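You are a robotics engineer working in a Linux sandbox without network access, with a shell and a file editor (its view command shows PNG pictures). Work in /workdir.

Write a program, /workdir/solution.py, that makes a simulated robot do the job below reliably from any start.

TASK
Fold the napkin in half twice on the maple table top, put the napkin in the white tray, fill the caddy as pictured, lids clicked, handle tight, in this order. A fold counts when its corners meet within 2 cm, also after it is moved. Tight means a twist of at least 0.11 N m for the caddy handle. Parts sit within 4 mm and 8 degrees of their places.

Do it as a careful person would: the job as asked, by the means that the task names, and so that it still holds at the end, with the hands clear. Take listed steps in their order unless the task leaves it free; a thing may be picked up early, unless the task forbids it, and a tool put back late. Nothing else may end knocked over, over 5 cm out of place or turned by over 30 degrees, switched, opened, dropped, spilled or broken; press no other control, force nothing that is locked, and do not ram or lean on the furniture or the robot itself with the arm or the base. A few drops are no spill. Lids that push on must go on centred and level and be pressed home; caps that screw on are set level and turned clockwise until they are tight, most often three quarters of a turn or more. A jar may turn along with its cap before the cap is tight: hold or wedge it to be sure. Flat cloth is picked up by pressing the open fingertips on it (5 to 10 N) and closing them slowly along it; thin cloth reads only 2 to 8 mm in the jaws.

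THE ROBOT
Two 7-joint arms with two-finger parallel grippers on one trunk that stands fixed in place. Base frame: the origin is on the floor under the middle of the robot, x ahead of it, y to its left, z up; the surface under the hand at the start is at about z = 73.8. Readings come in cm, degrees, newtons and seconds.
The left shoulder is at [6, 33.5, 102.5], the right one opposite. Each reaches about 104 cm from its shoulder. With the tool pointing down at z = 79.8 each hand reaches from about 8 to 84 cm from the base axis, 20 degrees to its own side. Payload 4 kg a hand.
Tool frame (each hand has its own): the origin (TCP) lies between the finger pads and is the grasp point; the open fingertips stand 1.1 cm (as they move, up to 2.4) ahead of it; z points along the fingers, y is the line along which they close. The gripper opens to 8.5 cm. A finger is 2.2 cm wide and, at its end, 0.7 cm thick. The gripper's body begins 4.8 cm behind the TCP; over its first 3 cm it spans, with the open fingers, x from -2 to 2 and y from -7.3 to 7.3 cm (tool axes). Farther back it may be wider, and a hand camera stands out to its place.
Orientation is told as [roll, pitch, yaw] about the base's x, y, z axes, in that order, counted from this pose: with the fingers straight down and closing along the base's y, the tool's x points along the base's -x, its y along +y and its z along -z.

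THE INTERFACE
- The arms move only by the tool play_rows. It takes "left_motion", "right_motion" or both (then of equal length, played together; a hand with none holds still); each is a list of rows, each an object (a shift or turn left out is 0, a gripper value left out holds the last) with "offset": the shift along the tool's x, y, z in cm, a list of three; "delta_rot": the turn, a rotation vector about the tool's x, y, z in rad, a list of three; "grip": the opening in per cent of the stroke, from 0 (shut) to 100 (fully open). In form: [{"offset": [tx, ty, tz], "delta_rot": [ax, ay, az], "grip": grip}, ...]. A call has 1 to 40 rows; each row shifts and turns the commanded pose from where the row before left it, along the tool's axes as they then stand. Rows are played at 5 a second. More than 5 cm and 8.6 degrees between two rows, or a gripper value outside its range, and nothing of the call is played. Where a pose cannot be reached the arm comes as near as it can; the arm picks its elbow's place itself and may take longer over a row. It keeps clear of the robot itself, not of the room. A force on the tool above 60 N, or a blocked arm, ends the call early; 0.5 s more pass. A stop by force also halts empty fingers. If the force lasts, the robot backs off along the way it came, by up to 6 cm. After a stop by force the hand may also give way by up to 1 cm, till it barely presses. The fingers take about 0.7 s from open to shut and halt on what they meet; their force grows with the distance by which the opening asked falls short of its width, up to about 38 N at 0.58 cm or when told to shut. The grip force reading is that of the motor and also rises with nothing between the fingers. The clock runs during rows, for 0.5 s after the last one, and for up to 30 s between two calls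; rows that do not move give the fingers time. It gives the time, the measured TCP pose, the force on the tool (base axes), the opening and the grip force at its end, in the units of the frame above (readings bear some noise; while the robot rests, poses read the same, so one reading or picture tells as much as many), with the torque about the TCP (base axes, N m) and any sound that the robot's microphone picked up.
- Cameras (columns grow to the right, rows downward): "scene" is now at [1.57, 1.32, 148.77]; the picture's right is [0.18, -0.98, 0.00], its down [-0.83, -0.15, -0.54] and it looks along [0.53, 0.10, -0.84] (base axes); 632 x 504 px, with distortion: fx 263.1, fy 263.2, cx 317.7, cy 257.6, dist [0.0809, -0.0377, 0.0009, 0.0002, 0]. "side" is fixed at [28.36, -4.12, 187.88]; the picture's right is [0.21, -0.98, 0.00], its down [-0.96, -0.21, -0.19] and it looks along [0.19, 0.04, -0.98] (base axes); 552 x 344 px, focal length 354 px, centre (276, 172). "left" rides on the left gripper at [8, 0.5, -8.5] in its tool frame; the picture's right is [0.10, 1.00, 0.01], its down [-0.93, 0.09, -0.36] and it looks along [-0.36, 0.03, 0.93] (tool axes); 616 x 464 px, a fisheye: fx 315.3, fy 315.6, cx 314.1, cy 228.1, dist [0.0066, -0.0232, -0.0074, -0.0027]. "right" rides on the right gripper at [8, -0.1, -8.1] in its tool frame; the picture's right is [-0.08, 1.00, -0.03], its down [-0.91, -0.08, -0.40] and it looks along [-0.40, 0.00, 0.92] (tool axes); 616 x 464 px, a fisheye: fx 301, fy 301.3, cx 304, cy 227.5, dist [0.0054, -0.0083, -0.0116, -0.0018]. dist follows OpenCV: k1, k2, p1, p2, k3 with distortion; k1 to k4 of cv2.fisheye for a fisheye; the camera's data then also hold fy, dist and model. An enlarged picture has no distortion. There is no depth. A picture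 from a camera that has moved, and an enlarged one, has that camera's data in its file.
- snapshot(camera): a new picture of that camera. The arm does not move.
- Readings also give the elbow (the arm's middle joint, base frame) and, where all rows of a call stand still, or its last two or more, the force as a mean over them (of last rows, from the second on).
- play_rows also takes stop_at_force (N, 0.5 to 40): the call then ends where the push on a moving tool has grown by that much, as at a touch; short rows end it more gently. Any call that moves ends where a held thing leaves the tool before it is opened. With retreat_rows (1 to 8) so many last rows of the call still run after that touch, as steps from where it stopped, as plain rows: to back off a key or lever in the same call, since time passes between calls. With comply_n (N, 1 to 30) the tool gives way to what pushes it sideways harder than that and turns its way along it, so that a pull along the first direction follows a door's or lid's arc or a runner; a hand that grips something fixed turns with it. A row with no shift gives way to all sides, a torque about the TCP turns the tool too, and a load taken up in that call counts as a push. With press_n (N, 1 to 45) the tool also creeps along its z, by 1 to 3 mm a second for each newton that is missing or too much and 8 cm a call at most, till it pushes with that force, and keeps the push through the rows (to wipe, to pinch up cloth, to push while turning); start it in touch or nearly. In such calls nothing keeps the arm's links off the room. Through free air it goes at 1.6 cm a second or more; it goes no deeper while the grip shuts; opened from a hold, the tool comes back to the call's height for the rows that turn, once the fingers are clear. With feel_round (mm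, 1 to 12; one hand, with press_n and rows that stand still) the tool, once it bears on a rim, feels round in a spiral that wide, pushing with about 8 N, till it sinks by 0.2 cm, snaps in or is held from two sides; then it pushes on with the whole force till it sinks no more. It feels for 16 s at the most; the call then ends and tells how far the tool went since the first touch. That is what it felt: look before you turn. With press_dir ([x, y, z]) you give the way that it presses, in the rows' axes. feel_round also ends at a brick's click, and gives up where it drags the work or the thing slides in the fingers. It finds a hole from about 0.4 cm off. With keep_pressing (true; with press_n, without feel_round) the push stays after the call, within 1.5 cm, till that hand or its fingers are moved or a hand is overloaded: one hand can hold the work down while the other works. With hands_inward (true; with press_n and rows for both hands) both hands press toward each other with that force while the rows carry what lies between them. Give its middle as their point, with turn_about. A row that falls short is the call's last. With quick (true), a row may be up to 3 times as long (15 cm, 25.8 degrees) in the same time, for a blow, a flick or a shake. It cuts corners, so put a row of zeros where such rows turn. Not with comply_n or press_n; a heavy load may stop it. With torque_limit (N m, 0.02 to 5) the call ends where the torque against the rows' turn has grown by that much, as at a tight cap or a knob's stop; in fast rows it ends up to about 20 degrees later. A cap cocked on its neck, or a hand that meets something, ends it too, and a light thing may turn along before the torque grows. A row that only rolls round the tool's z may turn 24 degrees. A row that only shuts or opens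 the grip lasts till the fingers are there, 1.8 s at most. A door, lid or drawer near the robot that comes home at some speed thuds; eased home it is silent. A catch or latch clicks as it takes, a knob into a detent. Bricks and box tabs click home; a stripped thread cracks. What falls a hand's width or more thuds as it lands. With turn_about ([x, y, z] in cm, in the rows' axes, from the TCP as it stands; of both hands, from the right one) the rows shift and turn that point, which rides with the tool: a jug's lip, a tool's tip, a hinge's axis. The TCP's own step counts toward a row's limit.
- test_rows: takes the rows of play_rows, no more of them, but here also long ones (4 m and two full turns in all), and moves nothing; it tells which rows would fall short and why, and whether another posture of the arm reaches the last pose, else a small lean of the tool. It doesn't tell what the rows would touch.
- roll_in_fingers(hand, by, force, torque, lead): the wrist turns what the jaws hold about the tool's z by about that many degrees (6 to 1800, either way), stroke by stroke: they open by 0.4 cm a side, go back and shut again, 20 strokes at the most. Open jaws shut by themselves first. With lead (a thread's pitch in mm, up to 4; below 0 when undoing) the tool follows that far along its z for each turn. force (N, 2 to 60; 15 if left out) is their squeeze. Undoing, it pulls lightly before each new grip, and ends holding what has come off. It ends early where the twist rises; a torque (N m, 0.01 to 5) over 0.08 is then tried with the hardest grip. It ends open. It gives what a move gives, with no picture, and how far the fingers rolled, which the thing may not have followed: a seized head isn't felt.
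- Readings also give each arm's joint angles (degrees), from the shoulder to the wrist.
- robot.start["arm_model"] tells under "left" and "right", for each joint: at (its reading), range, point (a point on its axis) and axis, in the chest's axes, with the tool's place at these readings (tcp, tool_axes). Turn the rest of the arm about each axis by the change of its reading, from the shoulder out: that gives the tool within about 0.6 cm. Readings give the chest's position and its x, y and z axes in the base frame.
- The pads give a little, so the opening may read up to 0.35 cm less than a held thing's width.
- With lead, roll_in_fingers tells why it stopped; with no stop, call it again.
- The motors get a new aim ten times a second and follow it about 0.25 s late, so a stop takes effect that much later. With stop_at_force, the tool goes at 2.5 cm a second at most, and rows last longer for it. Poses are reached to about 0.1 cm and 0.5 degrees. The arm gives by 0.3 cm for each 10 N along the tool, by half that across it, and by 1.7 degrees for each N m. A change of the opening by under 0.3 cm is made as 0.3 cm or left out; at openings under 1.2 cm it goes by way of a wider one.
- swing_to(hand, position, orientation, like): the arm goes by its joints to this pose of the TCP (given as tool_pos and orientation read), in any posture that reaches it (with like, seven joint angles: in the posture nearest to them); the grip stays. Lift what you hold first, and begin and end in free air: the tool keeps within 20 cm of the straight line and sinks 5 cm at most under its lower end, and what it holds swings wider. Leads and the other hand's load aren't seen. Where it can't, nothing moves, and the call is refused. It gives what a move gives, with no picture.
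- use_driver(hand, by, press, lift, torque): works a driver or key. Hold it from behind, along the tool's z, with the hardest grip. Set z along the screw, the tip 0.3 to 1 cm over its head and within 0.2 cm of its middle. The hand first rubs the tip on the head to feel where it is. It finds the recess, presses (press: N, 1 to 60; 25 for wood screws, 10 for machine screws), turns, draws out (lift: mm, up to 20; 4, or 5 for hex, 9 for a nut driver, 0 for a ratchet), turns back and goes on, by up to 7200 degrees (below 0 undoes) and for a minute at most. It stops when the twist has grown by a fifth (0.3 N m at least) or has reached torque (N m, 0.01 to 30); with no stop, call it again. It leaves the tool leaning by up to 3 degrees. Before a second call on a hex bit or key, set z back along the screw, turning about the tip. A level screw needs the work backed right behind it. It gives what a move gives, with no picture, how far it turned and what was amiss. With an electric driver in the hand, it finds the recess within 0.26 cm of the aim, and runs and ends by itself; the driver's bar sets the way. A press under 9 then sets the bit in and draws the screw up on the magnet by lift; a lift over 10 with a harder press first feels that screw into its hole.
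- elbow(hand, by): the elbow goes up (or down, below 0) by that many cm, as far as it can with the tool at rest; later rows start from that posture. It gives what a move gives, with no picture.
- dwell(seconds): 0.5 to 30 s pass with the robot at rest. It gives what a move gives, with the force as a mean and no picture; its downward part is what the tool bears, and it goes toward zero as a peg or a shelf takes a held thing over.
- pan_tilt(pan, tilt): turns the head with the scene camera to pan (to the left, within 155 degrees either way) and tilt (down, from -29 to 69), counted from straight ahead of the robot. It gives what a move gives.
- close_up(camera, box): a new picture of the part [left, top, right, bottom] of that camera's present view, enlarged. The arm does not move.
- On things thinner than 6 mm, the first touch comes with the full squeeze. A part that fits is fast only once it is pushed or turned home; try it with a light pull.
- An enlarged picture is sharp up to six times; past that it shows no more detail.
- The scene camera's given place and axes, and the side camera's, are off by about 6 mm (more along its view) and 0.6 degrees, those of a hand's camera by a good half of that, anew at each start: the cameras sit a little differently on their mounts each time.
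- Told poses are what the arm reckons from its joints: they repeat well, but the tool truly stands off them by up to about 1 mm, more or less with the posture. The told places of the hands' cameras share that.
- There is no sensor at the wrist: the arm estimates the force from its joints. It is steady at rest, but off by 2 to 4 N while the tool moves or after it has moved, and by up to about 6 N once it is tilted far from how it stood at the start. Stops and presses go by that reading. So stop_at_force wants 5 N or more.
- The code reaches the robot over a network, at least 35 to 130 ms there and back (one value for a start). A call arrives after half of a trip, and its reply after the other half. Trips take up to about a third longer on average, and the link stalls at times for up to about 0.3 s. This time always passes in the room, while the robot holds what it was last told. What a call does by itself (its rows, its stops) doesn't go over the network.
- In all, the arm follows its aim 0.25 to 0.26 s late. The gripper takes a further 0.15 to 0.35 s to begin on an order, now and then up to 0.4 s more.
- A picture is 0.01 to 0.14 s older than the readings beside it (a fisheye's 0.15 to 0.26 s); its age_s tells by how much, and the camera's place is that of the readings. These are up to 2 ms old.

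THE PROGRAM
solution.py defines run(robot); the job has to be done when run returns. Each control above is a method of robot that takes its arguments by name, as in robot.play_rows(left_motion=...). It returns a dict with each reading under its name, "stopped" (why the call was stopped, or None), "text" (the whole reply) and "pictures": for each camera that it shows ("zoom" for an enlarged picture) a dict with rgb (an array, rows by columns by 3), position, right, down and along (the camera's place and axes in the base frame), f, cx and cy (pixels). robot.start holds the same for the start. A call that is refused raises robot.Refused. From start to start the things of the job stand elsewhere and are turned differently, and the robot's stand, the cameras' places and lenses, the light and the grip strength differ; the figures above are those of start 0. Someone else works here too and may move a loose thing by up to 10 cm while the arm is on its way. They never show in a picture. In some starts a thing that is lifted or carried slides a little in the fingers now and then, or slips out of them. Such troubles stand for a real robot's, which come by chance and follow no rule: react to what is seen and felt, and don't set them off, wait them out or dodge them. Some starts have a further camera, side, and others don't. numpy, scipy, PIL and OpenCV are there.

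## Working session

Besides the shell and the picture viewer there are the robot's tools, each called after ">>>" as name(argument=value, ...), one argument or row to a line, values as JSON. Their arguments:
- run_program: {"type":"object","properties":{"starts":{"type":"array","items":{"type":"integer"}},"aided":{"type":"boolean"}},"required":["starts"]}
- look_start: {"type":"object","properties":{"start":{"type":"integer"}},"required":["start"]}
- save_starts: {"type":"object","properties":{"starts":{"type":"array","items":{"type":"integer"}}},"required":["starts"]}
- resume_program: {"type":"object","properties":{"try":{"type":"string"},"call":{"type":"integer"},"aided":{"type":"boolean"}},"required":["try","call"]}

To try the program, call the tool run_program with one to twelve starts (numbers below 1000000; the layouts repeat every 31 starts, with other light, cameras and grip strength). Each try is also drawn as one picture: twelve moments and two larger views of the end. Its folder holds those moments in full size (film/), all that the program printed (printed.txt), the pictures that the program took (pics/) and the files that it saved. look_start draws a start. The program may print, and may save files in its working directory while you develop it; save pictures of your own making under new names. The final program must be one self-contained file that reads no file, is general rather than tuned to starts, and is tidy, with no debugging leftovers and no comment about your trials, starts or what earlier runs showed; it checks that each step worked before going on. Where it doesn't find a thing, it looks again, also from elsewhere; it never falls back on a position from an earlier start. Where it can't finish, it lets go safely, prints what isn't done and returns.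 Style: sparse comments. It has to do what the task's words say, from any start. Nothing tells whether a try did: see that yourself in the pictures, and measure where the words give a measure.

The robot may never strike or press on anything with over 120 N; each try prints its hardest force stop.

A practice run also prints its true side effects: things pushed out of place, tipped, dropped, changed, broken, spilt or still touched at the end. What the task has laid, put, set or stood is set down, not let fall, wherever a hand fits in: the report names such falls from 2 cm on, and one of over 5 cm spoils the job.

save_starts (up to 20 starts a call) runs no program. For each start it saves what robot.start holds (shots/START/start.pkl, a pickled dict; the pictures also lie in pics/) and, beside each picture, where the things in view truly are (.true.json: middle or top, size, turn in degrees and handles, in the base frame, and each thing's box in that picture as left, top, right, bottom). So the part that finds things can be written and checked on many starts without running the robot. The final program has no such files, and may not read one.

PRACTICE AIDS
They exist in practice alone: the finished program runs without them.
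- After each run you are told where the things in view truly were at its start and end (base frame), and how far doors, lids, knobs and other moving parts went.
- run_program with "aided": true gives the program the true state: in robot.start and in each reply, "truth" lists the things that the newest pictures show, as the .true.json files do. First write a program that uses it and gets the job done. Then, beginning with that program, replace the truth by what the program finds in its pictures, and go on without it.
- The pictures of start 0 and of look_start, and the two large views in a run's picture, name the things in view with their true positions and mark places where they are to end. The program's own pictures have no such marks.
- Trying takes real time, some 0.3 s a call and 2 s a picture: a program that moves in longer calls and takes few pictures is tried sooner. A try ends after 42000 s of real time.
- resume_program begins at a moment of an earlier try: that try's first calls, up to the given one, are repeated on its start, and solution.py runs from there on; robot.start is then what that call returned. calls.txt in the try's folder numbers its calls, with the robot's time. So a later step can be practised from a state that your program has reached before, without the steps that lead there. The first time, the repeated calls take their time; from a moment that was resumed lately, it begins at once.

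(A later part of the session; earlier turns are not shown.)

View /workdir/pics/m.png

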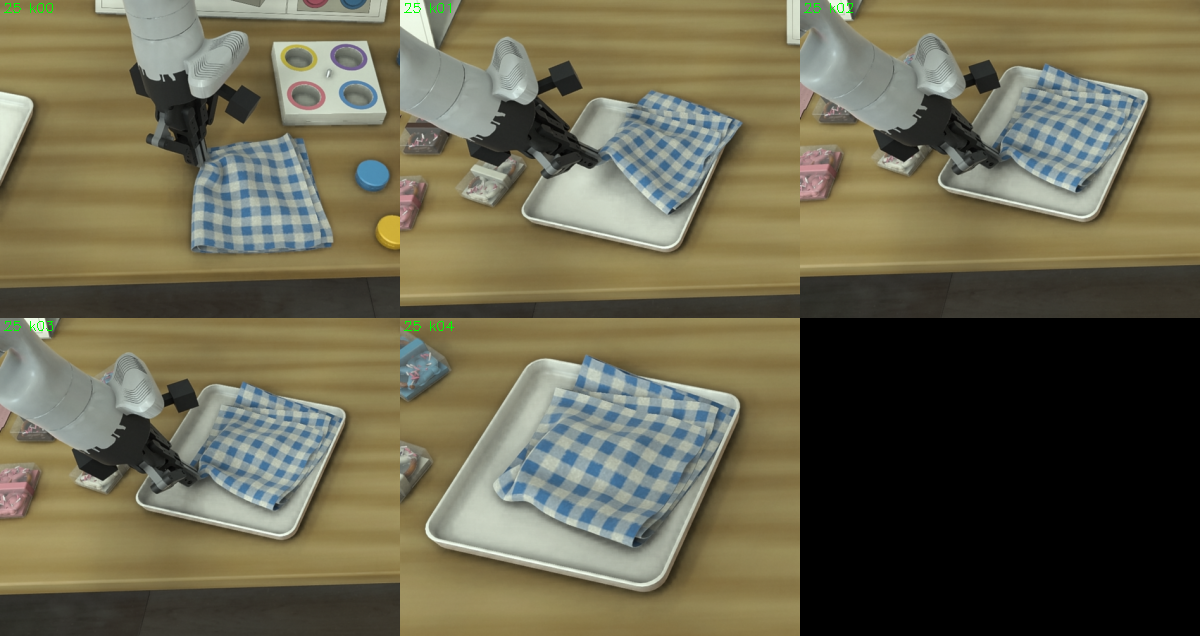

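```bash
cd /workdir && ls && wc -l src/*.py
```

```text
__pycache__
dev
pics
runs
shots
solution.py
src
src_v4
start0
   180 src/a_geom.py
   183 src/b_robot.py
   163 src/c_sight.py
   227 src/d_find.py
   323 src/e_site.py
   202 src/f_parts.py
   242 src/g_caddy.py
   130 src/h_cloth.py
   602 src/i_napkin.py
  2252 total
```

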